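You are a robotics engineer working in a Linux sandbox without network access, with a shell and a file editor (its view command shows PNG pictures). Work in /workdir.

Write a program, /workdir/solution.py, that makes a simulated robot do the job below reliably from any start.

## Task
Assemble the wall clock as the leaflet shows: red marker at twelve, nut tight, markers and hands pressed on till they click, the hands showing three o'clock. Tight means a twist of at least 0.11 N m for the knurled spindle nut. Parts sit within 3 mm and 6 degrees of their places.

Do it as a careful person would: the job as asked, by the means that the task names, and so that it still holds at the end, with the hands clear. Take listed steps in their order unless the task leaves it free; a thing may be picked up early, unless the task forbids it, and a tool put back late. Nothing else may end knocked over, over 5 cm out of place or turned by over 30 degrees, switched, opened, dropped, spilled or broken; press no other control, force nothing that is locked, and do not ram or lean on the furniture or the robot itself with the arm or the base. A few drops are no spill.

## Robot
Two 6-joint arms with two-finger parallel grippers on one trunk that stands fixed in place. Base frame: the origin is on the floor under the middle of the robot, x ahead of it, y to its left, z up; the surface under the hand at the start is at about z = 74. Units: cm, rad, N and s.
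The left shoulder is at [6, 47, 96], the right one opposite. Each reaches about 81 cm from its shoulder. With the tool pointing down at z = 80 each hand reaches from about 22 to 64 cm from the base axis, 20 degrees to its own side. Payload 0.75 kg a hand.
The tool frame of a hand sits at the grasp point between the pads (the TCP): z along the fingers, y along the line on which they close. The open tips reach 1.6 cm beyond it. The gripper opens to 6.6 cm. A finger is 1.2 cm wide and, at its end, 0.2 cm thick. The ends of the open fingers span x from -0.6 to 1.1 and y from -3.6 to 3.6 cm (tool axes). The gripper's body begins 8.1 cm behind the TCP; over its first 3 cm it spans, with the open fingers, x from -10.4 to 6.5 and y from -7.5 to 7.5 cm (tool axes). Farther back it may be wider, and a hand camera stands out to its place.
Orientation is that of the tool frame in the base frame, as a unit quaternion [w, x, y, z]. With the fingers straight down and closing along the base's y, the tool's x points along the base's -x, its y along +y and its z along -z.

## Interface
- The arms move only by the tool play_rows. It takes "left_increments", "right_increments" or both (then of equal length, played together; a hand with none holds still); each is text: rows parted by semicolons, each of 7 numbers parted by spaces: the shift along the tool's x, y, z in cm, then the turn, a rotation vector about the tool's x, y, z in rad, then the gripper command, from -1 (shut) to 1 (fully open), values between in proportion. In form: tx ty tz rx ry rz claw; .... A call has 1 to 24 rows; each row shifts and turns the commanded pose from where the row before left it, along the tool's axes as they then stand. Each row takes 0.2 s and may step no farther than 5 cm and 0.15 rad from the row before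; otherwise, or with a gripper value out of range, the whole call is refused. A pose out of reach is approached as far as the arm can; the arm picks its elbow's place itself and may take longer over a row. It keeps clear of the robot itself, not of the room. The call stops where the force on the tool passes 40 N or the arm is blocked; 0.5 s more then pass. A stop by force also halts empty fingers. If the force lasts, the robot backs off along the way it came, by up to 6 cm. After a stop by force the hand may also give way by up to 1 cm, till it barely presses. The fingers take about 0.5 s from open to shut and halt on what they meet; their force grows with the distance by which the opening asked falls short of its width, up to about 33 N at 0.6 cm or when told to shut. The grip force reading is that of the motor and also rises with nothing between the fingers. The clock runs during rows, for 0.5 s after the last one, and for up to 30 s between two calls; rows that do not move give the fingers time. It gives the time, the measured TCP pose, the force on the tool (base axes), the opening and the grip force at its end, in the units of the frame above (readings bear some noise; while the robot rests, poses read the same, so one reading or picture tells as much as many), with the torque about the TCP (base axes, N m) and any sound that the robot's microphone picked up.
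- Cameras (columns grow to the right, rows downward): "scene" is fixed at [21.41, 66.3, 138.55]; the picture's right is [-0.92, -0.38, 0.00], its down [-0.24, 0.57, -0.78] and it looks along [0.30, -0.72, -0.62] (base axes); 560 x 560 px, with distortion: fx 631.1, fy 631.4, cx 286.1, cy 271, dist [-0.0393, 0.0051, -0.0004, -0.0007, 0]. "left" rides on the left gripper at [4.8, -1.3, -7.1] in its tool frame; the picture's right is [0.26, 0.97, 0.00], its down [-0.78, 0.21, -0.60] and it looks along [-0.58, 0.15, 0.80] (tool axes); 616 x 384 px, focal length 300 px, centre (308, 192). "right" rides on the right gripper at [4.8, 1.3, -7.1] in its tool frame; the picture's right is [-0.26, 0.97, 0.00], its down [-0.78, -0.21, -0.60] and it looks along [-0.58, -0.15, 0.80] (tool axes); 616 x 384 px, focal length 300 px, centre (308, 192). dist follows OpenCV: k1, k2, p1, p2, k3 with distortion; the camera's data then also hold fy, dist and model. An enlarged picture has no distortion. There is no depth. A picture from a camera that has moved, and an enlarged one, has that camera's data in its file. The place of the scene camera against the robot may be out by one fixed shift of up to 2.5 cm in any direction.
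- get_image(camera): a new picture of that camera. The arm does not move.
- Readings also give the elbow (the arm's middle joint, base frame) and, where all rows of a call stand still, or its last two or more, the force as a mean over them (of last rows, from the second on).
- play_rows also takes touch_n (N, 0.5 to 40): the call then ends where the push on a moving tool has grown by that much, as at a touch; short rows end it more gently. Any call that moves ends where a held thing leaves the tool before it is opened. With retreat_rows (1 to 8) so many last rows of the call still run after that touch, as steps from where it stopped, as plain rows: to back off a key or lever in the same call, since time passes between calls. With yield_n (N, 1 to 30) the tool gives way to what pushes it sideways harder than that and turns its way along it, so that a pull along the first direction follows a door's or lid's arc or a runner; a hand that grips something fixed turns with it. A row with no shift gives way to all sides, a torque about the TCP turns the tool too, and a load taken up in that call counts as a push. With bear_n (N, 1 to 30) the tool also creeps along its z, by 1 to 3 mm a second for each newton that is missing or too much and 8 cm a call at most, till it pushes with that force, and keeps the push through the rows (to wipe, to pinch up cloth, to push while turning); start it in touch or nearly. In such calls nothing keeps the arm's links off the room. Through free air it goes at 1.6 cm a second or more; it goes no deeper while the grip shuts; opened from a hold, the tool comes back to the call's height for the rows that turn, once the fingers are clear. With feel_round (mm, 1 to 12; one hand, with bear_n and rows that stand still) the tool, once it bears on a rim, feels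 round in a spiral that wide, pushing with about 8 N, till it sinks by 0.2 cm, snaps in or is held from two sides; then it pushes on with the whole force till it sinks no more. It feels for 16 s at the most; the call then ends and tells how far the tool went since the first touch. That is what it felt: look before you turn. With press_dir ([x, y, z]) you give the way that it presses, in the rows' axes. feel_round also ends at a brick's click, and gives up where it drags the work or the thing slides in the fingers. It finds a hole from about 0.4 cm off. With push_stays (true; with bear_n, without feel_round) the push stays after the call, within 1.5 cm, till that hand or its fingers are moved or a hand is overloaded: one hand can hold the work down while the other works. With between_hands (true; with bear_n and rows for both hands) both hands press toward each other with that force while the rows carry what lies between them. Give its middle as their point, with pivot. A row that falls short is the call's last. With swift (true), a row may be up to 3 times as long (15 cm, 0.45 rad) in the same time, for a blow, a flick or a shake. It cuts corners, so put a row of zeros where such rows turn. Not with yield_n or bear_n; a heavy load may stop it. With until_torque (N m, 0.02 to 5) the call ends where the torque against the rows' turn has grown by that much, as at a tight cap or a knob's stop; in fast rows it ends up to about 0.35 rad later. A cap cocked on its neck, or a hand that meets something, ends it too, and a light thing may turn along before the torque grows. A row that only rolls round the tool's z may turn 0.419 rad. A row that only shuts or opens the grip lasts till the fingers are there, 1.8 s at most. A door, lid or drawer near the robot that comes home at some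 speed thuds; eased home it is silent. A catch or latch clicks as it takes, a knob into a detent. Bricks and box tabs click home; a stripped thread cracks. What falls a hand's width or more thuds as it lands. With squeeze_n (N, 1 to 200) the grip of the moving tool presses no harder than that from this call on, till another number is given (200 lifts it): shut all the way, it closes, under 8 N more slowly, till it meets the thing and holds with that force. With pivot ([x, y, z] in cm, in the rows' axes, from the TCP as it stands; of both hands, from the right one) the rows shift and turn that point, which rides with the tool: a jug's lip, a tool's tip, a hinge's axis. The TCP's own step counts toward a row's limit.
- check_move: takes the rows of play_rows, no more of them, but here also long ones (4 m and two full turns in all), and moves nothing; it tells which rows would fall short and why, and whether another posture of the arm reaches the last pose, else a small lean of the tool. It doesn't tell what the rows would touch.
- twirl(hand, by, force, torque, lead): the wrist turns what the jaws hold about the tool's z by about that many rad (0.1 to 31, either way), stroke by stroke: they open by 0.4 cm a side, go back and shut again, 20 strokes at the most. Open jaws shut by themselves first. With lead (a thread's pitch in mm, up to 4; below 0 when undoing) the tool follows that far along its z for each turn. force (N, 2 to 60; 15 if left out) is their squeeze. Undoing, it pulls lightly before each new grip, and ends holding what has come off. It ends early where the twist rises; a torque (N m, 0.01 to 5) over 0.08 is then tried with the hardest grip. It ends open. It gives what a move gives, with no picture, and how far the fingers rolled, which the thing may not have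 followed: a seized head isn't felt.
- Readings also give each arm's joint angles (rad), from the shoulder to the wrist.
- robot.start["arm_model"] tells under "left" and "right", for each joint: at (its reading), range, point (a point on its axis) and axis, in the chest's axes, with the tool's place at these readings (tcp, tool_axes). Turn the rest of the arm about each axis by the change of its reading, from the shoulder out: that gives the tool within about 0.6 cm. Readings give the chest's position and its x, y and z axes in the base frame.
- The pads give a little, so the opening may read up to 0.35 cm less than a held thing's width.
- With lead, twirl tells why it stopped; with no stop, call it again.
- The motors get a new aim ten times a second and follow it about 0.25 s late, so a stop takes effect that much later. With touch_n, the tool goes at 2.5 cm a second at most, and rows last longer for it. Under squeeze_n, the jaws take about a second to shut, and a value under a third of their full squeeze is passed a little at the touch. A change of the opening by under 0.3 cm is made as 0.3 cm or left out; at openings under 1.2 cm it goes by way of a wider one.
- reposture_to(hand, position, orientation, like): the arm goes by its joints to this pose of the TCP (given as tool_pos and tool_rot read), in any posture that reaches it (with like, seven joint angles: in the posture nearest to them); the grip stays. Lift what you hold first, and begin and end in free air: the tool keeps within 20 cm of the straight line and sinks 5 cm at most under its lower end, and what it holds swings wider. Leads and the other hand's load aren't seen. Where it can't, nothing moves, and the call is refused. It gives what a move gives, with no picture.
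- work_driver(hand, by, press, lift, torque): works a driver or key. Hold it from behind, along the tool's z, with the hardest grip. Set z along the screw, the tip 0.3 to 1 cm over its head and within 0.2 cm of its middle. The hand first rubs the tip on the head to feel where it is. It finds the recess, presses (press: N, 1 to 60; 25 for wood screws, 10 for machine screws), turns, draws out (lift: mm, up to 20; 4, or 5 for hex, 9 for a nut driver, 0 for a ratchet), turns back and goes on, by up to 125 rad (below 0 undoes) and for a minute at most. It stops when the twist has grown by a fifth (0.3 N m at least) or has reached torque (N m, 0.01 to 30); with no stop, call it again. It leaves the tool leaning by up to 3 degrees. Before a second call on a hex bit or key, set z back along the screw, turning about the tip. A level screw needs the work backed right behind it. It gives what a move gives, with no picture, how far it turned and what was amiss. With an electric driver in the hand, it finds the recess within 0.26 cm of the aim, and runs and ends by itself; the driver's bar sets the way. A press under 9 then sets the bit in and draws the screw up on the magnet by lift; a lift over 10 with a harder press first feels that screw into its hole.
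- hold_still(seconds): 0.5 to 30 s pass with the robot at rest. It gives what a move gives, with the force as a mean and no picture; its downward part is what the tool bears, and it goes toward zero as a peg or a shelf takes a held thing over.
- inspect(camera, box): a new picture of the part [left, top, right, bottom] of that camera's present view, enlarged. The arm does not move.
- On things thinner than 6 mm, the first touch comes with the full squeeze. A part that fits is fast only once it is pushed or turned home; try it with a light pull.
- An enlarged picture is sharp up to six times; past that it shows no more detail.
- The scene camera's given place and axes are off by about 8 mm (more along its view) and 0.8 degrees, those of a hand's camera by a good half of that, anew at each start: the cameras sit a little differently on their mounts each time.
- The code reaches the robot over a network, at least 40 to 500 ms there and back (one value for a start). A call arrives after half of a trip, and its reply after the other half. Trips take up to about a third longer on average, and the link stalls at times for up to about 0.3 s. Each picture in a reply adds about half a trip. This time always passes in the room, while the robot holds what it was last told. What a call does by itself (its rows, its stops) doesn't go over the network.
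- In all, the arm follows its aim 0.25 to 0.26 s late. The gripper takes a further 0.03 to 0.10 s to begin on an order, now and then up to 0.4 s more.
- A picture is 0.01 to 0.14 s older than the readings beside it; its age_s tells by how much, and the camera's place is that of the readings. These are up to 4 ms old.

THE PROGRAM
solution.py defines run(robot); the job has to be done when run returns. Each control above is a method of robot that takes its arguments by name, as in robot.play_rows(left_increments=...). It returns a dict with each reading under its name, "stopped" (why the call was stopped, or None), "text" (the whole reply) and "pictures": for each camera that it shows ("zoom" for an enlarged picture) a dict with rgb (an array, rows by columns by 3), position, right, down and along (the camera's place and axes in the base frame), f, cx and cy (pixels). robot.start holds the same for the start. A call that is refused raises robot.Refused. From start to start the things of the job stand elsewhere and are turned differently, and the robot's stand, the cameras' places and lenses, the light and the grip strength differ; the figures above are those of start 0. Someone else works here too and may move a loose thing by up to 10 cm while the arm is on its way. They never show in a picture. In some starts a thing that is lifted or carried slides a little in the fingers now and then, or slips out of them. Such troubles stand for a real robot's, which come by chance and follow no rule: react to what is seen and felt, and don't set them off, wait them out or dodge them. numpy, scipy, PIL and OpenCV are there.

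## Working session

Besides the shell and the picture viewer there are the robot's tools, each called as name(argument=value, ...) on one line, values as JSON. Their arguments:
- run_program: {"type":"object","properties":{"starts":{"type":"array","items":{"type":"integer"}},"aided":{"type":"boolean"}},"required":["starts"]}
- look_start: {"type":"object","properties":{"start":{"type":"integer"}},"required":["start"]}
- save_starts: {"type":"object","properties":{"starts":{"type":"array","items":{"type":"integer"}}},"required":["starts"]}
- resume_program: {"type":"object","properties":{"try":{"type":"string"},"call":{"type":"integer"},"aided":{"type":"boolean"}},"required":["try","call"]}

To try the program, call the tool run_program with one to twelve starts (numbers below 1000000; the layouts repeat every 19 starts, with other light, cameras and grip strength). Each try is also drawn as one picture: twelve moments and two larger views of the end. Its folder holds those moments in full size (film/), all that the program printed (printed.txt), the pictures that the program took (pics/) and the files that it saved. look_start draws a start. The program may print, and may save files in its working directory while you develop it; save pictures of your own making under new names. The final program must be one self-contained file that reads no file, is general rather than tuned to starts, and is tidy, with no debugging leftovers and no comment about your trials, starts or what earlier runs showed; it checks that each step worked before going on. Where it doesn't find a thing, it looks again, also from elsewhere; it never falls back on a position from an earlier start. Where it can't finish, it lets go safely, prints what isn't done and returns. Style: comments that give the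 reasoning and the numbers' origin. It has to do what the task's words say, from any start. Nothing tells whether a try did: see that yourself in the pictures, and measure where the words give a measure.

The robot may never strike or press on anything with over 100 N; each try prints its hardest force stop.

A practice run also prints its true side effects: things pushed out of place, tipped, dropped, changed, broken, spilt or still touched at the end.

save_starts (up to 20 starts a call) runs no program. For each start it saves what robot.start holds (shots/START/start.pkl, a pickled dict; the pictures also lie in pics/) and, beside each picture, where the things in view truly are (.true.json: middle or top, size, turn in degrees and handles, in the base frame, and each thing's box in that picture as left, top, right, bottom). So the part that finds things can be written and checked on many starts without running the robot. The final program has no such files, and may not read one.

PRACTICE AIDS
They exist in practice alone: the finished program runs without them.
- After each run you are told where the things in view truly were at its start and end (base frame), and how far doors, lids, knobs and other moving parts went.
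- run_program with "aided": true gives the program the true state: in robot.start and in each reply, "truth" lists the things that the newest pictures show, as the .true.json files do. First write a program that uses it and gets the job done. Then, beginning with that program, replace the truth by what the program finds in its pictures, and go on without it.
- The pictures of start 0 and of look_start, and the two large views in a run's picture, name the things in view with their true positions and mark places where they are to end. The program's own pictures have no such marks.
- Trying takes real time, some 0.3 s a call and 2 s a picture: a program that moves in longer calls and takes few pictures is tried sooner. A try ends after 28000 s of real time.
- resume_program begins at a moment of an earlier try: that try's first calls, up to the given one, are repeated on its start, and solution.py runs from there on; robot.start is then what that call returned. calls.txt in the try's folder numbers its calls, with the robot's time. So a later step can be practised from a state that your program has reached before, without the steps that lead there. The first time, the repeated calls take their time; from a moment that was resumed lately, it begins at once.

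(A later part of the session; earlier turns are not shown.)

```bash
cd /workdir; cat runs/035_start4/log.txt | cut -c1-150
```

```text
  13   12.7 fingers left True 0.84
  24   23.0 fingers right True 0.85
  79  111.3 calibrate True 24 median 2.0 [3.21 3.53 3.67] dial [39.94  1.6  77.34] tilt 1.6
  79  111.3 search None all
  90  128.8    dial True 0 2 1 [ 0.   0.6 -0.1]
 134  173.5    dial True 2 -2 -2 [-0.1  0.2 -0. ]
 175  205.7    dial True -1 2 1 [-0.1 -0.3 -0.1]
 205  249.4    dial True 2 1 0 [0.4 0.4 0. ]
 255  292.9    dial True -1 1 2 [ 0.  -0.1  0. ]
 267  307.4    dial True 0 -2 2 [-0.6  0.2  0.1]
 275  313.9    dial True 0 0 -3 [ 0.5 -0.  -0.1]
 291  320.2 searched True 37 views
 291  320.2    blue square marker    [40.4 24.2 75.6] vs truth [-1 6 -2] tilt 90/90 2
 291  320.2    green square marker   [ 52.2 -16.7  77. ] vs truth [3 3 -1] tilt 0/0 1
 291  320.2    yellow square marker  [54.6 33.5 75.6] vs truth [-2 5 -2] tilt 90/90 2
 291  320.2    red square marker     [ 43.6 -23.6  75.7] vs truth [3 5 -1] tilt 89/90 1
 291  320.2    black round marker    [45.8 20.3 76.9] vs truth [-1 4 -2] tilt 0/0 1
 291  320.2    black round marker    [51.3 20.4 76.9] vs truth [-1 5 -2] tilt 0/0 2
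 291  320.2    black round marker    [ 52.2 -21.9  77.4] vs truth [2 3 3] tilt 1/0 2
 291  320.2    black round marker    [ 57.4 -27.9  76. ] vs truth [3 4 3] tilt 90/90 2
 291  320.2    black round marker    [ 38.6 -21.6  75.5] vs truth [4 1 -2] tilt 90/90 1
 291  320.2    black round marker    [55.5 24.9 75.5] vs truth [-1 4 -2] tilt 89/90 2
 291  320.2    black round marker    [40.  28.9 75.5] vs truth [-2 5 -2] tilt 89/90 2
 291  320.2    black round marker    [ 43.1 -13.8  75.8] vs truth [1 4 1] tilt 90/90 2
 291  320.2    orange rosette        [61.8 18.1 76.1] vs truth [-2 5 -2] tilt 1/0 2
 291  320.2    brass nut             [61.7 26.6 76.2] vs truth [-2 5 -2] tilt 0/0 2
 291  320.2    black hour hand       [ 62.5 -10.9  76.2] vs truth [2 5 -1] tilt 0/0 1
 291  320.2    teal minute hand      [ 62.7 -22.5  76.8] no truth 2
 291  320.2 FIT green square marker try 1
 291  320.2   move green square marker right from [ 52.2 -16.7  77. ] tilt 0 hold 54 
 296  340.1    see True moved -2 2 0 1.00 vs truth [0 5 -1] tilt 0/0 2
 300  344.4    down True [-0.6 -0.2  0.5] F -8 -3 4 calls 4 q2 1.49
 305  349.2    inhand True [-2.2 -0.2 -1.3] [ 0.  -0.  -0.2] 0.96 w 1.68
 312  355.7    enter [-0.9  2.1  3.5] F -8 -4 5 pushes 0 calls 7 q2 0.93 q4 0.94 tilt 52 hour 6
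 316  359.4    TEXT ['heard: pop']
 316  359.4    press True [22] sank 3.1
 318  362.2 FIT blue square marker try 1
 318  362.2   move blue square marker left from [40.4 24.2 75.6] tilt 90 hold 110 stopover [25.  -8.  74.7] tilt 90
 322  375.4    see True moved 0 -2 0 0.99 vs truth [-1 3 -2] tilt 90/90 1
 326  379.8    down True [-0. -0. -1.] F -2 1 3 calls 4 q2 1.73
 330  386.7    inhand True [0.6 0.  0. ] [ 0.3 -4.1  0.4] 0.80 w 1.68
 345  400.8   move blue square marker right from [25.2 -9.  74.7] tilt 90 hold 45 
 349  410.7    see True moved 2 1 0 0.96 vs truth [2 2 -2] tilt 89/90 1
 356  417.2    down True [0.1 0.4 0.2] F -1 -2 1 calls 7 q2 2.12
 362  426.2    inhand True [1.4 0.1 0.8] [ 0.4 -2.6 -0.3] 0.90 w 1.68
 373  436.3    enter [ 1.3  1.6 10.4] F 0 0 14 pushes 4 calls 11 q2 1.64 q4 0.78 tilt 42 hour 9
 377  438.8    inhand True [-0.  0. -0.] [-0.   0.1 -0. ] 0.87 w 1.68
 388  448.5    enter [-0.6  1.4  3.6] F -2 0 4 pushes 0 calls 11 q2 1.64 q4 0.76 tilt 42 hour 9
 392  452.1    press True [22] sank 4.3
 394  454.8 FIT yellow square marker try 1
 394  454.8   move yellow square marker left from [54.6 33.5 75.6] tilt 90 hold -110 stopover [39.8 24.  75.6] tilt 90
 398  464.1    see True moved 0 0 0 0.98 vs truth [-3 6 -2] tilt 90/90 3
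 410  475.7    down True [ 0.  -0.8 -0.4] F -8 1 3 calls 12 q2 1.20
 414  480.8    inhand True [-0.3  0.2 -0.1] [-0.2  0.8 -0.9] 1.00 w 1.68
 420  488.3   move yellow square marker left from [39.4 23.4 75.6] tilt 90 hold 45 
 424  496.1    see True moved 2 -6 0 1.00 vs truth [-2 4 -2] tilt 89/90 1
 424  496.1 !! Trying again (square): seen from close by, it can't be taken this way
 426  498.6 FIT yellow square marker try 2
 426  498.6   move yellow square marker left from [39.7 22.8 75.6] tilt 89 hold 54 
 429  501.4    see True moved 0 0 0 1.00 vs truth [-2 4 -1] tilt 89/90 2
 438  509.3    down True [-0.4  0.2  0.9] F -4 5 4 calls 9 q2 1.54
 443  516.8    inhand True [1.7 0.1 0.7] [-0.2 -0.4 -0.3] 0.96 w 1.68
 450  523.2    enter [0.8 1.  3.7] F 3 4 6 pushes 1 calls 7 q2 1.77 q4 0.97 tilt 54 hour 3
 453  525.9    press True [18] sank 4.5
 455  528.8    TEXT ['heard: pop']
 455  528.8 FIT red square marker try 1
 455  528.8   move red square marker right from [ 43.6 -23.6  75.7] tilt 89 hold 100 stopover [ 40.6 -25.2  75.6] tilt 90
 459  537.2    see True moved 0 -2 0 0.99 vs truth [3 5 -1] tilt 89/90 2
 469  546.8    down True [-0.4  0.1 -1.7] F 2 2 2 calls 10 q2 1.87
 473  553.3    inhand True [ 0.1  0.  -3.1] [ 0.4  0.  -0.5] 0.99 w 1.68
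 479  560.1   move red square marker right from [ 40.8 -25.9  75.6] tilt 90 hold 45 
 482  564.0    see True moved 0 1 0 0.99 vs truth [3 4 -2] tilt 89/90 1
 486  568.1    down True [0.3 0.6 0.9] F -3 -2 7 calls 4 q2 1.98
 490  576.2    dial True 0 6 0 [ 0.1  0.5 -0.8]
 491  576.2    inhand True [ 3.  -0.1 -1.9] [-0.4 -0.9  1.2] 0.99 w 1.68
 498  583.1    enter [ 1.1 -0.3  1.7] F 2 2 6 pushes 1 calls 7 q2 1.65 q4 0.82 tilt 46 hour 0
 501  585.8    press True [18] sank 4.3
 503  588.4 FIT black round marker try 1
 503  588.4   move black round marker right from [ 38.6 -21.6  75.5] tilt 90 hold 45 
 507  597.4    see True moved -2 -2 0 0.94 vs truth [2 3 -2] tilt 90/90 1
 511  601.3    down True [ 0.3 -0.7  1.5] F -5 -3 6 calls 4 q2 2.20
 517  610.3    inhand True [ 0.8 -0.2  0.4] [ 0.4 -2.4 -0.3] 0.93 w 1.46
 529  621.2    enter [1.9 0.3 9.9] F -2 -3 11 pushes 4 calls 12 q2 1.52 q4 1.10 tilt 46 hour 10
 533  624.5    inhand True [0.  0.1 0. ] [ 0.1 -0.7 -0.1] 0.90 w 1.46
 544  633.7    enter [ 1.8 -0.1  3. ] F 0 -2 4 pushes 0 calls 11 q2 1.43 q4 0.83 tilt 44 hour 8
 547  636.3    press True [18] sank 3.8
 549  639.0 FIT black round marker try 1
 549  639.0   move black round marker left from [51.3 20.4 76.9] tilt 0 hold 20 
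 553  648.9    see True moved 1 0 0 0.99 vs truth [0 5 -2] tilt 0/0 1
 558  654.1    down True [-0.4 -0.1 -0.9] F -3 1 4 calls 5 q2 1.58
 563  658.6    inhand True [1.1 0.4 0.6] [-0.6  1.6  0.3] 0.82 w 1.46
 579  672.3    enter [-0.7  0.9 -0.5] F 2 0 9 pushes 1 calls 16 q2 1.37 q4 0.66 tilt 21 hour 5
 583  675.9    press True [22] sank 1.6
 585  678.8 FIT black round marker try 1
 585  678.8   move black round marker left from [45.8 20.3 76.9] tilt 0 hold 20 
 588  683.5    see True moved -1 1 0 1.00 vs truth [-2 5 -2] tilt 0/0 1
 596  691.0    down True [-0.6 -0.2 -1.3] F 1 0 2 calls 8 q2 1.71
 601  695.4    inhand True [-1.   0.2 -0.4] [-1.8 -1.5  0.6] 1.00 w 1.46
 608  702.0    enter [0.2 0.6 1.6] F -4 7 2 pushes 0 calls 7 q2 1.38 q4 0.95 tilt 20 hour 4
 610  703.6    press True [14] sank 3.8
 612  706.3    TEXT ['heard: pop']
 612  706.3 FIT black round marker try 1
 612  706.3   move black round marker right from [ 52.2 -21.9  77.4] tilt 1 hold 20 
 616  715.5    see True moved -2 1 0 0.99 vs truth [0 6 3] tilt 1/0 1
 623  722.0    down True [ 0.  -0.  -0.9] F 0 0 1 calls 7 q2 1.61
 627  726.9    dial True 0 1 -1 [ 0.   0.4 -0.9]
 628  726.9    inhand True [ 0.2 -0.1  0.2] [ 0.4 -3.3 -0.1] 0.90 w 1.44
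 636  734.1    enter [-1.2 -1.2  3.4] F -8 -8 4 pushes 0 calls 8 q2 0.98 q4 0.97 tilt 16 hour 7
 640  737.7    press True [22] sank 5.9
 642  740.4 FIT black round marker try 1
 642  740.4   move black round marker right from [ 43.1 -13.8  75.8] tilt 90 hold 45 
 646  748.5    see True moved 0 2 0 0.84 vs truth [1 2 1] tilt 90/90 1
 650  752.8    down True [-0.   0.3 -0. ] F -2 -5 4 calls 4 q2 1.98
 656  763.0    inhand True [0.8 0.1 0.5] [-0.2 -0.1  0.1] 1.00 w 1.46
 666  771.5    enter [-0.5 -0.4  3.3] F -3 -6 4 pushes 0 calls 10 q2 1.28 q4 1.36 tilt 47 hour 10
 669  774.1    press True [18] sank 2.9
 671  776.8 FIT black round marker try 1
 671  776.8   move black round marker left from [40.  28.9 75.5] tilt 89 hold 54 
 675  786.0    see True moved -3 -3 0 0.92 vs truth [-2 4 -2] tilt 89/90 1
 679  790.5    down True [ 0.1 -0.2 -1.7] F -7 5 6 calls 4 q2 1.42
 684  798.4    inhand True [0.8 0.1 0.4] [-0.2 -1.2  0.3] 0.94 w 1.46
 698  810.1    enter [1.1 0.4 0.7] F -2 5 9 pushes 1 calls 14 q2 0.96 q4 1.29 tilt 54 hour 11
 702  813.7    press True [22] sank 1.3
 704  816.3    TEXT ['stops so far: 1', 'stopped in row 6 (left hand): the arm was blocked (hand on something outside); the commanded pose is now the 
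 704  816.3 FIT black round marker try 1
 704  816.3   move black round marker right from [ 57.4 -27.9  76. ] tilt 90 hold 90 stopover [ 39.3 -22.9  75.5] tilt 90
 705  818.6    TEXT ['stops so far: 1']
 707  824.8    TEXT ['heard: pop', 'stops so far: 1']
 708  825.5    TEXT ['stops so far: 1']
 709  828.7    TEXT ['stops so far: 1']
 710  828.7    see False moved 0 0 0 0.09 vs truth [31 82 3] tilt 90/90 2
 710  828.7 !! Trying again (round): it is no longer where it was
 711  829.6    TEXT ['stops so far: 1']
 712  831.3    TEXT ['stops so far: 1']
 712  831.3 search [ 57.31 -28.1   79.58] ['black round marker']
 713  832.7    TEXT ['stops so far: 1']
 714  838.1    TEXT ['stops so far: 1']
 715  840.0    TEXT ['stops so far: 1']
 717  841.2    TEXT ['stops so far: 1']
 718  844.2    TEXT ['stops so far: 1']
 719  844.2    dial True -1 -1 1 [-0.7  0.1  0.3]
 721  845.4    TEXT ['stops so far: 1']
 722  850.8    TEXT ['stops so far: 1']
 723  853.8    TEXT ['stops so far: 1']
 727  855.0    TEXT ['stops so far: 1']
 728  857.3    TEXT ['stops so far: 1']
 731  857.3 searched True 4 views
 731  857.3    black round marker    [ 55.  -35.8  75.5] vs truth [7 4 -2] tilt 89/90 1
 731  857.3 FIT black round marker try 1
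 731  857.3   move black round marker left from [55.5 24.9 75.5] tilt 89 hold -89 stopover [55.9 29.8 75.5] tilt 90
 732  860.4    TEXT ['stops so far: 1']
 733  864.6    TEXT ['stops so far: 1']
 734  868.0    TEXT ['stops so far: 1']
 735  868.0    see True moved -2 -1 0 0.98 vs truth [-1 5 -2] tilt 90/90 1
 736  869.3    TEXT ['stops so far: 1']
 737  870.4    TEXT ['stops so far: 1']
 738  871.4    TEXT ['stops so far: 1']
 739  872.1    TEXT ['stops so far: 1']
 740  872.9    TEXT ['stops so far: 1']
 741  873.6    TEXT ['stops so far: 1']
 742  874.9    TEXT ['stops so far: 1']
 743  875.9    TEXT ['stops so far: 1']
 744  876.8    TEXT ['stops so far: 1']
 745  877.6    TEXT ['stops so far: 1']
 746  878.3    TEXT ['stops so far: 1']
 747  879.1    TEXT ['stops so far: 1']
 748  879.9    TEXT ['stops so far: 1']
 749  880.6    TEXT ['stops so far: 1']
 750  881.4    TEXT ['stops so far: 1']
 751  882.1    TEXT ['stops so far: 1']
 752  882.9    TEXT ['stops so far: 1']
 753  884.2    TEXT ['stops so far: 1']
 754  885.0    TEXT ['stops so far: 1']
 755  885.8    TEXT ['stops so far: 1']
 756  886.5    TEXT ['stops so far: 1']
 757  887.3    TEXT ['stops so far: 1']
 758  888.1    TEXT ['stops so far: 1']
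 759  888.9    TEXT ['stops so far: 1']
 760  889.6    TEXT ['stops so far: 1']
 761  890.3    TEXT ['stops so far: 1']
 761  890.3    down True [ 0.5 -0.1 -2.9] F -11 5 2 calls 26 q2 1.10
 762  891.3    TEXT ['stops so far: 1']
 763  893.0    TEXT ['stops so far: 1']
 764  895.7    TEXT ['stops so far: 1']
 765  895.7    inhand True [0.7 0.1 0.2] [-0.   0.1 -0.1] 1.00 w 1.46
 766  896.9    TEXT ['stops so far: 1']
 767  898.1    TEXT ['stops so far: 1']
 768  898.8    TEXT ['stops so far: 1']
 769  899.8    TEXT ['stops so far: 1']
 770  900.7    TEXT ['stops so far: 1']
 771  902.5    TEXT ['stops so far: 1']
 771  902.5   move black round marker left from [55.9 30.5 75.5] tilt 90 hold 45 
 772  903.3    TEXT ['stops so far: 1']
 773  908.7    TEXT ['stops so far: 1']
 774  910.0    TEXT ['stops so far: 1']
 775  910.0    see True moved -1 -1 0 0.96 vs truth [-2 5 -2] tilt 89/90 1
 776  911.3    TEXT ['stops so far: 1']
 777  912.4    TEXT ['stops so far: 1']
 778  913.3    TEXT ['stops so far: 1']
 779  914.3    TEXT ['stops so far: 1']
 780  915.0    TEXT ['stops so far: 1']
 781  915.8    TEXT ['stops so far: 1']
 782  916.5    TEXT ['stops so far: 1']
 783  917.3    TEXT ['stops so far: 1']
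 784  918.0    TEXT ['stops so far: 1']
 785  918.8    TEXT ['stops so far: 1']
 786  919.5    TEXT ['stops so far: 1']
 786  919.5    down True [ 0.4 -0.5 -1.3] F -9 -2 5 calls 11 q2 1.15
 787  920.5    TEXT ['stops so far: 1']
 788  922.2    TEXT ['stops so far: 1']
 789  927.3    TEXT ['stops so far: 1']
 791  927.3    inhand True [-1.2  0.1 -0.7] [-0.7  0.8  0.8] 0.99 w 1.46
 792  928.8    TEXT ['stops so far: 1']
 793  929.8    TEXT ['stops so far: 1']
 794  930.5    TEXT ['stops so far: 1']
 795  931.3    TEXT ['stops so far: 1']
 796  932.1    TEXT ['stops so far: 1']
 797  932.8    TEXT ['stops so far: 1']
 798  933.5    TEXT ['stops so far: 1']
 799  934.3    TEXT ['stops so far: 1']
 800  935.0    TEXT ['stops so far: 1']
 801  935.8    TEXT ['stops so far: 1']
 802  936.5    TEXT ['stops so far: 1']
 803  937.3    TEXT ['stops so far: 1']
 804  938.0    TEXT ['stops so far: 1']
 805  938.8    TEXT ['stops so far: 1']
 805  938.8    enter [0.5 0.5 3.5] F -1 4 4 pushes 0 calls 14 q2 1.37 q4 1.25 tilt 48 hour 1
 806  939.7    TEXT ['stops so far: 1']
 807  940.6    TEXT ['stops so far: 1']
 808  941.6    TEXT ['stops so far: 1']
 809  942.3    TEXT ['stops so far: 1']
 809  942.3    press True [22] sank 7.2
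 810  943.3    TEXT ['stops so far: 1']
 811  945.0    TEXT ['stops so far: 1']
 811  945.0 FIT black round marker try 2
 811  945.0   move black round marker right from [ 55.  -35.8  75.5] tilt 89 hold 90 stopover [ 43.1 -33.4  75.5] tilt 90
 812  946.5    TEXT ['stops so far: 1']
 813  950.6    TEXT ['stops so far: 1']
 814  953.6    TEXT ['stops so far: 1']
 815  953.6    see True moved -2 1 0 0.99 vs truth [4 6 -1] tilt 89/90 1
 816  954.9    TEXT ['stops so far: 1']
 817  956.2    TEXT ['stops so far: 1']
 818  957.2    TEXT ['stops so far: 1']
 819  957.9    TEXT ['stops so far: 1']
 820  958.6    TEXT ['stops so far: 1']
 820  958.6    down True [-0.7  0.1 -1.4] F -1 0 2 calls 5 q2 1.37
 821  959.6    TEXT ['stops so far: 1']
 822  961.3    TEXT ['stops so far: 1']
 823  962.9    TEXT ['stops so far: 1']
 824  962.9    inhand True [-0.3 -0.2 -0.2] [-0.  -1.8 -0.4] 0.87 w 1.46
 825  964.1    TEXT ['stops so far: 1']
 826  965.3    TEXT ['stops so far: 1']
 827  966.0    TEXT ['stops so far: 1']
 828  967.0    TEXT ['stops so far: 1']
 829  967.9    TEXT ['stops so far: 1']
 830  969.6    TEXT ['stops so far: 1']
 830  969.6   move black round marker right from [ 43.8 -33.5  75.5] tilt 90 hold 45 
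 831  970.4    TEXT ['stops so far: 1']
 832  973.0    TEXT ['stops so far: 1']
 833  973.0    see True moved -2 0 0 0.91 vs truth [3 5 -2] tilt 90/90 1
 834  974.3    TEXT ['stops so far: 1']
 835  975.4    TEXT ['stops so far: 1']
 836  976.2    TEXT ['stops so far: 1']
< truncated lines 265-361 >
...so far: 1']
 928 1070.6    TEXT ['stops so far: 1']
 929 1072.0    TEXT ['stops so far: 1']
 930 1072.9    TEXT ['stops so far: 1']
 931 1073.6    TEXT ['stops so far: 1']
 931 1073.6    down True [ 0.2 -0.2  0.3] F 3 -1 3 calls 9 q2 1.23
 932 1074.6    TEXT ['stops so far: 1']
 933 1076.3    TEXT ['stops so far: 1']
 934 1079.2    TEXT ['stops so far: 1']
 936 1079.2    inhand True [0.1 0.1 0. ] [ 0.2  4.6 -0.1] 0.94 w 2.26
 937 1081.1    TEXT ['stops so far: 1']
 938 1082.0    TEXT ['stops so far: 1']
 939 1083.0    TEXT ['stops so far: 1']
 940 1083.7    TEXT ['stops so far: 1']
 941 1084.4    TEXT ['stops so far: 1']
 942 1085.2    TEXT ['stops so far: 1']
 943 1085.9    TEXT ['stops so far: 1']
 944 1086.7    TEXT ['stops so far: 1']
 945 1087.4    TEXT ['stops so far: 1']
 946 1088.2    TEXT ['stops so far: 1']
 947 1089.1    TEXT ['stops so far: 1']
 947 1089.1    enter [ 0.4 -0.9 -0.1] F -2 2 9 pushes 1 calls 11 q2 1.47 q4 0.53 tilt 26 hour 7
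 948 1090.0    TEXT ['stops so far: 1']
 949 1091.2    TEXT ['stops so far: 1']
 950 1092.9    TEXT ['stops so far: 1']
 951 1093.9    TEXT ['stops so far: 1']
 952 1095.3    TEXT ['stops so far: 1']
 954 1095.3    gauge [0.74 2.69] vs truth [1 4 -8] tilt 1/1
 955 1096.7    TEXT ['stops so far: 1']
 956 1099.7    TEXT ['stops so far: 1']
 957 1101.1    TEXT ['stops so far: 1']
 958 1102.2    TEXT ['stops so far: 1']
 959 1103.2    TEXT ['stops so far: 1']
 960 1104.1    TEXT ['stops so far: 1']
 961 1104.9    TEXT ['stops so far: 1']
 962 1105.6    TEXT ['stops so far: 1']
 963 1107.0    TEXT ['stops so far: 1']
 964 1108.1    TEXT ['stops so far: 1']
 965 1108.8    TEXT ['stops so far: 1']
 966 1109.6    TEXT ['stops so far: 1']
 967 1110.3    TEXT ['stops so far: 1']
 968 1111.1    TEXT ['stops so far: 1']
 968 1111.1    down True [ 0.3 -0.3 -1.9] F -4 5 1 calls 12 q2 0.92
 969 1113.6    TEXT ['stops so far: 1']
 970 1115.8    TEXT ['stops so far: 1']
 971 1116.5    TEXT ['stops so far: 1']
 972 1117.2    TEXT ['stops so far: 1']
 973 1119.8    TEXT ['stops so far: 1']
 974 1122.2    TEXT ['stops so far: 1']
 975 1123.6    TEXT ['stops so far: 1']
 976 1124.5    TEXT ['stops so far: 1']
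 977 1125.3    TEXT ['stops so far: 1']
 978 1126.0    TEXT ['stops so far: 1']
 979 1126.8    TEXT ['stops so far: 1']
 980 1129.7    TEXT ['stops so far: 1']
 981 1132.0    TEXT ['stops so far: 1']
 982 1132.8    TEXT ['stops so far: 1']
 983 1135.3    TEXT ['stops so far: 1']
 984 1137.5    TEXT ['stops so far: 1']
 985 1138.8    TEXT ['stops so far: 1']
 986 1139.6    TEXT ['stops so far: 1']
 987 1140.3    TEXT ['stops so far: 1']
 988 1142.9    TEXT ['stops so far: 1']
 989 1144.8    TEXT ['stops so far: 1']
 990 1146.2    TEXT ['stops so far: 1']
 991 1147.1    TEXT ['stops so far: 1']
 992 1147.8    TEXT ['stops so far: 1']
 993 1150.6    TEXT ['stops so far: 1']
 994 1152.7    TEXT ['stops so far: 1']
 995 1153.5    TEXT ['stops so far: 1']
 996 1154.2    TEXT ['stops so far: 1']
 997 1155.0    TEXT ['stops so far: 1']
 998 1155.7    TEXT ['stops so far: 1']
 999 1156.4    TEXT ['stops so far: 1']
1000 1157.2    TEXT ['stops so far: 1']
1001 1157.9    TEXT ['stops so far: 1']
1002 1158.7    TEXT ['stops so far: 1']
1003 1159.4    TEXT ['stops so far: 1']
1004 1160.2    TEXT ['stops so far: 1']
1005 1162.9    TEXT ['stops so far: 1']
1006 1165.1    TEXT ['stops so far: 1']
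1007 1166.4    TEXT ['stops so far: 1']
1008 1167.3    TEXT ['stops so far: 1']
1009 1168.1    TEXT ['stops so far: 1']
1010 1168.8    TEXT ['stops so far: 1']
1011 1169.6    TEXT ['stops so far: 1']
1012 1172.4    TEXT ['stops so far: 1']
1013 1174.5    TEXT ['stops so far: 1']
1014 1175.8    TEXT ['stops so far: 1']
1015 1176.6    TEXT ['stops so far: 1']
1016 1177.3    TEXT ['stops so far: 1']
1017 1180.0    TEXT ['stops so far: 1']
1018 1182.2    TEXT ['stops so far: 1']
1019 1182.9    TEXT ['stops so far: 1']
1020 1183.7    TEXT ['stops so far: 1']
1021 1184.4    TEXT ['stops so far: 1']
1022 1185.2    TEXT ['stops so far: 1']
1023 1187.7    TEXT ['stops so far: 1']
1024 1190.2    TEXT ['stops so far: 1']
1025 1192.9    TEXT ['stops so far: 1']
1026 1195.1    TEXT ['stops so far: 1']
1027 1197.7    TEXT ['stops so far: 1']
1028 1199.8    TEXT ['stops so far: 1']
1029 1203.2    TEXT ['stops so far: 1']
1030 1205.1    TEXT ['stops so far: 1']
1031 1205.8    TEXT ['stops so far: 1']
1032 1206.6    TEXT ['stops so far: 1']
1033 1209.9    TEXT ['stops so far: 1']
1034 1212.5    TEXT ['stops so far: 1']
1035 1213.8    TEXT ['stops so far: 1']
1036 1214.6    TEXT ['stops so far: 1']
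1037 1215.3    TEXT ['stops so far: 1']
1038 1216.1    TEXT ['stops so far: 1']
1039 1216.8    TEXT ['stops so far: 1']
1040 1219.3    TEXT ['stops so far: 1']
1041 1221.3    TEXT ['stops so far: 1']
1042 1222.0    TEXT ['stops so far: 1']
1043 1224.8    TEXT ['stops so far: 1']
1044 1227.2    TEXT ['stops so far: 1']
1045 1228.0    TEXT ['stops so far: 1']
1046 1230.4    TEXT ['stops so far: 1']
1047 1232.3    TEXT ['stops so far: 1']
1048 1233.7    TEXT ['stops so far: 1']
1049 1234.6    TEXT ['stops so far: 1']
1050 1235.6    TEXT ['stops so far: 1']
1051 1236.3    TEXT ['stops so far: 1']
1052 1237.0    TEXT ['stops so far: 1']
1053 1238.0    TEXT ['stops so far: 1']
1054 1238.9    TEXT ['stops so far: 1']
1055 1239.9    TEXT ['stops so far: 1']
1056 1240.8    TEXT ['stops so far: 1']
1057 1241.8    TEXT ['stops so far: 1']
1058 1242.7    TEXT ['stops so far: 1']
1059 1243.7    TEXT ['stops so far: 1']
1060 1244.6    TEXT ['stops so far: 1']
1061 1246.3    TEXT ['stops so far: 1']
1061 1246.3    screw True calls 107
1062 1247.3    TEXT ['stops so far: 1']
1064 1249.7    TEXT ['stops so far: 1']
1066 1249.7    gauge [ 0.03 -1.26] vs truth [1 4 0] tilt 1/1
1066 1249.7 FIT black hour hand try 1
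1066 1249.7   move black hour hand right from [ 62.5 -10.9  76.2] tilt 0 hold 38 stopover [ 58.4 -18.4  74.7] tilt 0
1067 1251.9    TEXT ['stops so far: 1']
1068 1255.9    TEXT ['stops so far: 1']
1069 1259.6    TEXT ['stops so far: 1']
1070 1259.6    see True moved 1 1 0 0.98 vs truth [2 6 -1] tilt 0/0 2
1071 1261.0    TEXT ['stops so far: 1']
1072 1262.1    TEXT ['stops so far: 1']
1073 1262.8    TEXT ['stops so far: 1']
1074 1263.8    TEXT ['stops so far: 1']
1075 1264.7    TEXT ['stops so far: 1']
1076 1265.5    TEXT ['stops so far: 1']
1077 1266.2    TEXT ['stops so far: 1']
1078 1267.0    TEXT ['stops so far: 1']
1079 1267.7    TEXT ['stops so far: 1']
1080 1269.2    TEXT ['stops so far: 1']
1081 1270.2    TEXT ['stops so far: 1']
1082 1270.9    TEXT ['stops so far: 1']
1083 1271.7    TEXT ['stops so far: 1']
1084 1273.2    TEXT ['stops so far: 1']
1085 1274.2    TEXT ['stops so far: 1']
1086 1274.9    TEXT ['stops so far: 1']
1087 1275.7    TEXT ['stops so far: 1']
1088 1276.5    TEXT ['stops so far: 1']
1089 1277.2    TEXT ['stops so far: 1']
1090 1278.0    TEXT ['stops so far: 1']
1091 1278.7    TEXT ['stops so far: 1']
1092 1279.5    TEXT ['stops so far: 1']
1093 1280.2    TEXT ['stops so far: 1']
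1094 1281.0    TEXT ['stops so far: 1']
1094 1281.0    down True [-0.4  0.2 -4.1] F -7 -4 2 calls 24 q2 0.98
1095 1281.9    TEXT ['stops so far: 1']
1096 1283.8    TEXT ['stops so far: 1']
1097 1287.5    TEXT ['stops so far: 1']
1098 1287.5    inhand False [0. 0. 0.] [0. 0. 0.] 0.20 w 1.3
1099 1288.9    TEXT ['stops so far: 1']
1100 1289.8    TEXT ['stops so far: 1']
1101 1290.6    TEXT ['stops so far: 1']
1102 1291.6    TEXT ['stops so far: 1']
1103 1292.4    TEXT ['stops so far: 1']
1104 1293.1    TEXT ['stops so far: 1']
1105 1294.0    TEXT ['stops so far: 1']
1106 1295.8    TEXT ['stops so far: 1']
1106 1295.8   move black hour hand right from [ 58.5 -18.2  75.2] tilt 0 hold 20 
1107 1297.0    TEXT ['stops so far: 1']
1108 1299.3    TEXT ['stops so far: 1']
1109 1299.3    see False moved 0 0 0 0.22 vs truth [7 -1 -1] tilt 0/0 0
1109 1299.3 !! Trying again (hour hand): it is no longer where it was
1110 1300.2    TEXT ['stops so far: 1']
1111 1301.9    TEXT ['stops so far: 1']
1111 1301.9 search [ 58.35 -18.8   78.75] ['black hour hand']
1112 1303.5    TEXT ['stops so far: 1']
1113 1308.5    TEXT ['stops so far: 1']
1116 1309.6    TEXT ['stops so far: 1']
1117 1315.1    TEXT ['stops so far: 1']
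1118 1318.0    TEXT ['stops so far: 1']
1120 1319.1    TEXT ['stops so far: 1']
1121 1321.0    TEXT ['stops so far: 1']
1126 1322.5    TEXT ['stops so far: 1']
1127 1324.6    TEXT ['stops so far: 1']
1128 1324.6 searched True 4 views
1128 1324.6    black hour hand       [ 58.5 -18.5  75.4] vs truth [2 5 1] tilt 0/0 2
1128 1324.6 FIT black hour hand try 2
1128 1324.6   move black hour hand right from [ 58.5 -18.5  75.4] tilt 0 hold 20 
1129 1327.7    TEXT ['stops so far: 1']
1130 1332.3    TEXT ['stops so far: 1']
1131 1332.3    see True moved -1 0 0 1.00 vs truth [1 5 1] tilt 0/0 1
1132 1333.6    TEXT ['stops so far: 1']
1133 1334.7    TEXT ['stops so far: 1']
1134 1335.7    TEXT ['stops so far: 1']
1135 1336.6    TEXT ['stops so far: 1']
1135 1336.6    down True [-0.1 -0.   0.7] F 0 1 2 calls 4 q2 1.20
1136 1337.5    TEXT ['stops so far: 1']
1137 1339.3    TEXT ['stops so far: 1']
1138 1341.7    TEXT ['stops so far: 1']
1140 1341.7    inhand True [-0.8 -0.3 -0.4] [-0.6 -1.7  0.4] 0.98 w 1.27
1141 1343.3    TEXT ['stops so far: 1']
1142 1344.3    TEXT ['stops so far: 1']
1143 1345.0    TEXT ['stops so far: 1']
1144 1346.0    TEXT ['stops so far: 1']
1145 1346.7    TEXT ['stops so far: 1']
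1146 1347.4    TEXT ['stops so far: 1']
1147 1348.2    TEXT ['stops so far: 1']
1148 1348.9    TEXT ['stops so far: 1']
1149 1349.7    TEXT ['stops so far: 1']
1150 1350.4    TEXT ['stops so far: 1']
1151 1351.2    TEXT ['stops so far: 1']
1152 1351.9    TEXT ['stops so far: 1']
1153 1352.6    TEXT ['stops so far: 1']
1154 1353.4    TEXT ['stops so far: 1']
1155 1354.1    TEXT ['stops so far: 1']
1155 1354.1    enter [ 0.2 -0.2  2.5] F -2 -4 4 pushes 0 calls 15 q2 1.19 q4 0.90 tilt 17 hour 0
1156 1355.1    TEXT ['stops so far: 1']
1157 1356.0    TEXT ['stops so far: 1']
1158 1357.0    TEXT ['stops so far: 1']
1159 1357.7    TEXT ['stops so far: 1']
1159 1357.7    press True [22] sank 2.1
1160 1358.6    TEXT ['stops so far: 1']
1161 1360.4    TEXT ['stops so far: 1']
1162 1361.4    TEXT ['stops so far: 1']
1163 1362.7    TEXT ['stops so far: 1']
1165 1362.7    gauge [-0.   -0.14] vs truth [0 3 -1] tilt 1/1
1165 1362.7 FIT teal minute hand try 1
1165 1362.7   move teal minute hand right from [ 62.7 -22.5  76.8] tilt 1 hold -45 
1166 1364.6    TEXT ['stops so far: 1']
1167 1367.6    TEXT ['stops so far: 1']
1168 1367.6    see True moved -1 -3 0 0.85 no truth 1
1169 1368.9    TEXT ['stops so far: 1']
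1170 1370.0    TEXT ['stops so far: 1']
1171 1370.8    TEXT ['stops so far: 1']
1172 1371.7    TEXT ['stops so far: 1']
1172 1371.7    down True [-0.4 -0.1 -0. ] F -8 -1 4 calls 4 q2 0.99
1173 1372.7    TEXT ['stops so far: 1']
1173 1372.7 !! Trying again (minute hand): the fingers shut to 0.0 cm
1174 1373.6    TEXT ['stops so far: 1']
1175 1375.4    TEXT ['stops so far: 1']
1175 1375.4 search [ 62.81 -22.83  77.22] ['teal minute hand']
1176 1377.0    TEXT ['stops so far: 1']
1177 1380.3    TEXT ['stops so far: 1']
1180 1381.5    TEXT ['stops so far: 1']
1181 1383.2    TEXT ['stops so far: 1']
1184 1384.3    TEXT ['stops so far: 1']
1185 1389.8    TEXT ['stops so far: 1']
1186 1391.9    TEXT ['stops so far: 1']
1188 1392.9    TEXT ['stops so far: 1']
1189 1395.5    TEXT ['stops so far: 1']
1190 1395.5    dial True -2 -1 2 [-0.3 -0.3  0.3]
1190 1395.5 searched True 4 views
1190 1395.5    teal minute hand      [ 62.6 -22.5  76.9] no truth 2
1190 1395.5 FIT teal minute hand try 2
1190 1395.5   move teal minute hand right from [ 62.6 -22.5  76.9] tilt 8 hold -38 
1191 1397.7    TEXT ['stops so far: 1']
1192 1403.1    TEXT ['stops so far: 1']
1193 1405.8    TEXT ['stops so far: 1']
1194 1405.8    see True moved 0 0 0 0.80 no truth 3
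1195 1407.1    TEXT ['stops so far: 1']
1196 1408.5    TEXT ['stops so far: 1']
1197 1409.4    TEXT ['stops so far: 1']
1198 1410.4    TEXT ['stops so far: 1']
1199 1411.1    TEXT ['stops so far: 1']
1199 1411.1    down True [ 0.5  0.6 -1.2] F -10 -2 3 calls 5 q2 1.03
1200 1412.1    TEXT ['stops so far: 1']
1201 1413.8    TEXT ['stops so far: 1']
1202 1418.4    TEXT ['stops so far: 1']
1203 1418.4    dial True 2 1 -2 [ 0.3  0.4 -0.2]
1204 1418.4    inhand True [ 1.1 -0.2  0.6] [-0.7 -2.3 -1. ] 0.97 w 1.3
1205 1420.0    TEXT ['stops so far: 1']
1206 1421.1    TEXT ['stops so far: 1']
1207 1422.1    TEXT ['stops so far: 1']
1208 1422.8    TEXT ['stops so far: 1']
1209 1423.5    TEXT ['stops so far: 1']
1210 1424.3    TEXT ['stops so far: 1']
1211 1425.0    TEXT ['stops so far: 1']
1212 1425.8    TEXT ['stops so far: 1']
1213 1426.5    TEXT ['stops so far: 1']
1214 1427.3    TEXT ['stops so far: 1']
1215 1428.2    TEXT ['stops so far: 1']
1216 1429.2    TEXT ['stops so far: 1']
1217 1430.1    TEXT ['stops so far: 1']
1218 1431.0    TEXT ['stops so far: 1']
1218 1431.0    enter [1.6 1.8 9.5] F -2 -1 13 pushes 4 calls 14 q2 1.15 q4 1.06 tilt 38 hour 12
1219 1432.4    TEXT ['stops so far: 1']
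1220 1433.5    TEXT ['stops so far: 1']
1222 1433.5    inhand True [ 0. -0.  0.] [-0.3 -0.5 -0.2] 0.98 w 1.3
1223 1435.2    TEXT ['stops so far: 1']
1224 1436.1    TEXT ['stops so far: 1']
1225 1437.0    TEXT ['stops so far: 1']
1226 1437.8    TEXT ['stops so far: 1']
1227 1438.5    TEXT ['stops so far: 1']
1228 1439.3    TEXT ['stops so far: 1']
1229 1440.0    TEXT ['stops so far: 1']
1230 1441.0    TEXT ['stops so far: 1']
1231 1441.9    TEXT ['stops so far: 1']
1232 1442.9    TEXT ['stops so far: 1']
1233 1443.8    TEXT ['stops so far: 1']
1233 1443.8    enter [2.5 0.3 8.7] F 0 2 14 pushes 4 calls 11 q2 1.13 q4 1.08 tilt 37 hour 7
1234 1445.2    TEXT ['stops so far: 1']
1235 1446.3    TEXT ['stops so far: 1']
1237 1446.3    inhand True [-0.   0.4 -0.1] [ 0.5  2.3 -5.4] 0.92 w 1.3
1238 1448.2    TEXT ['stops so far: 1']
1240 1448.2    inhand True [-0.4  0.3 -0.2] [0.5 2.4 1.9] 0.97 w 1.3
1241 1449.7    TEXT ['stops so far: 1']
1242 1450.7    TEXT ['stops so far: 1']
1243 1451.5    TEXT ['stops so far: 1']
1244 1452.2    TEXT ['stops so far: 1']
1245 1453.0    TEXT ['stops so far: 1']
1246 1453.7    TEXT ['stops so far: 1']
1247 1454.5    TEXT ['stops so far: 1']
1248 1455.2    TEXT ['stops so far: 1']
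1249 1456.0    TEXT ['stops so far: 1']
1250 1456.7    TEXT ['stops so far: 1']
1250 1456.7    enter [ 1.7 -0.3  2.6] F 0 -3 6 pushes 0 calls 10 q2 1.20 q4 1.04 tilt 41 hour 1
1251 1457.6    TEXT ['stops so far: 1']
1252 1458.6    TEXT ['stops so far: 1']
1253 1459.3    TEXT ['stops so far: 1']
1253 1459.3    press True [18] sank 1.4
1254 1460.5    TEXT ['stops so far: 1']
1255 1462.2    TEXT ['stops so far: 1']
1256 1463.2    TEXT ['stops so far: 1']
1257 1465.0    TEXT ['stops so far: 1']
1259 1465.0    gauge [-0.04 -1.29] no truth
1260 1469.6    TEXT ['stops so far: 1']
1260 1469.6 !! The clock is assembled and shows three o'clock.
```

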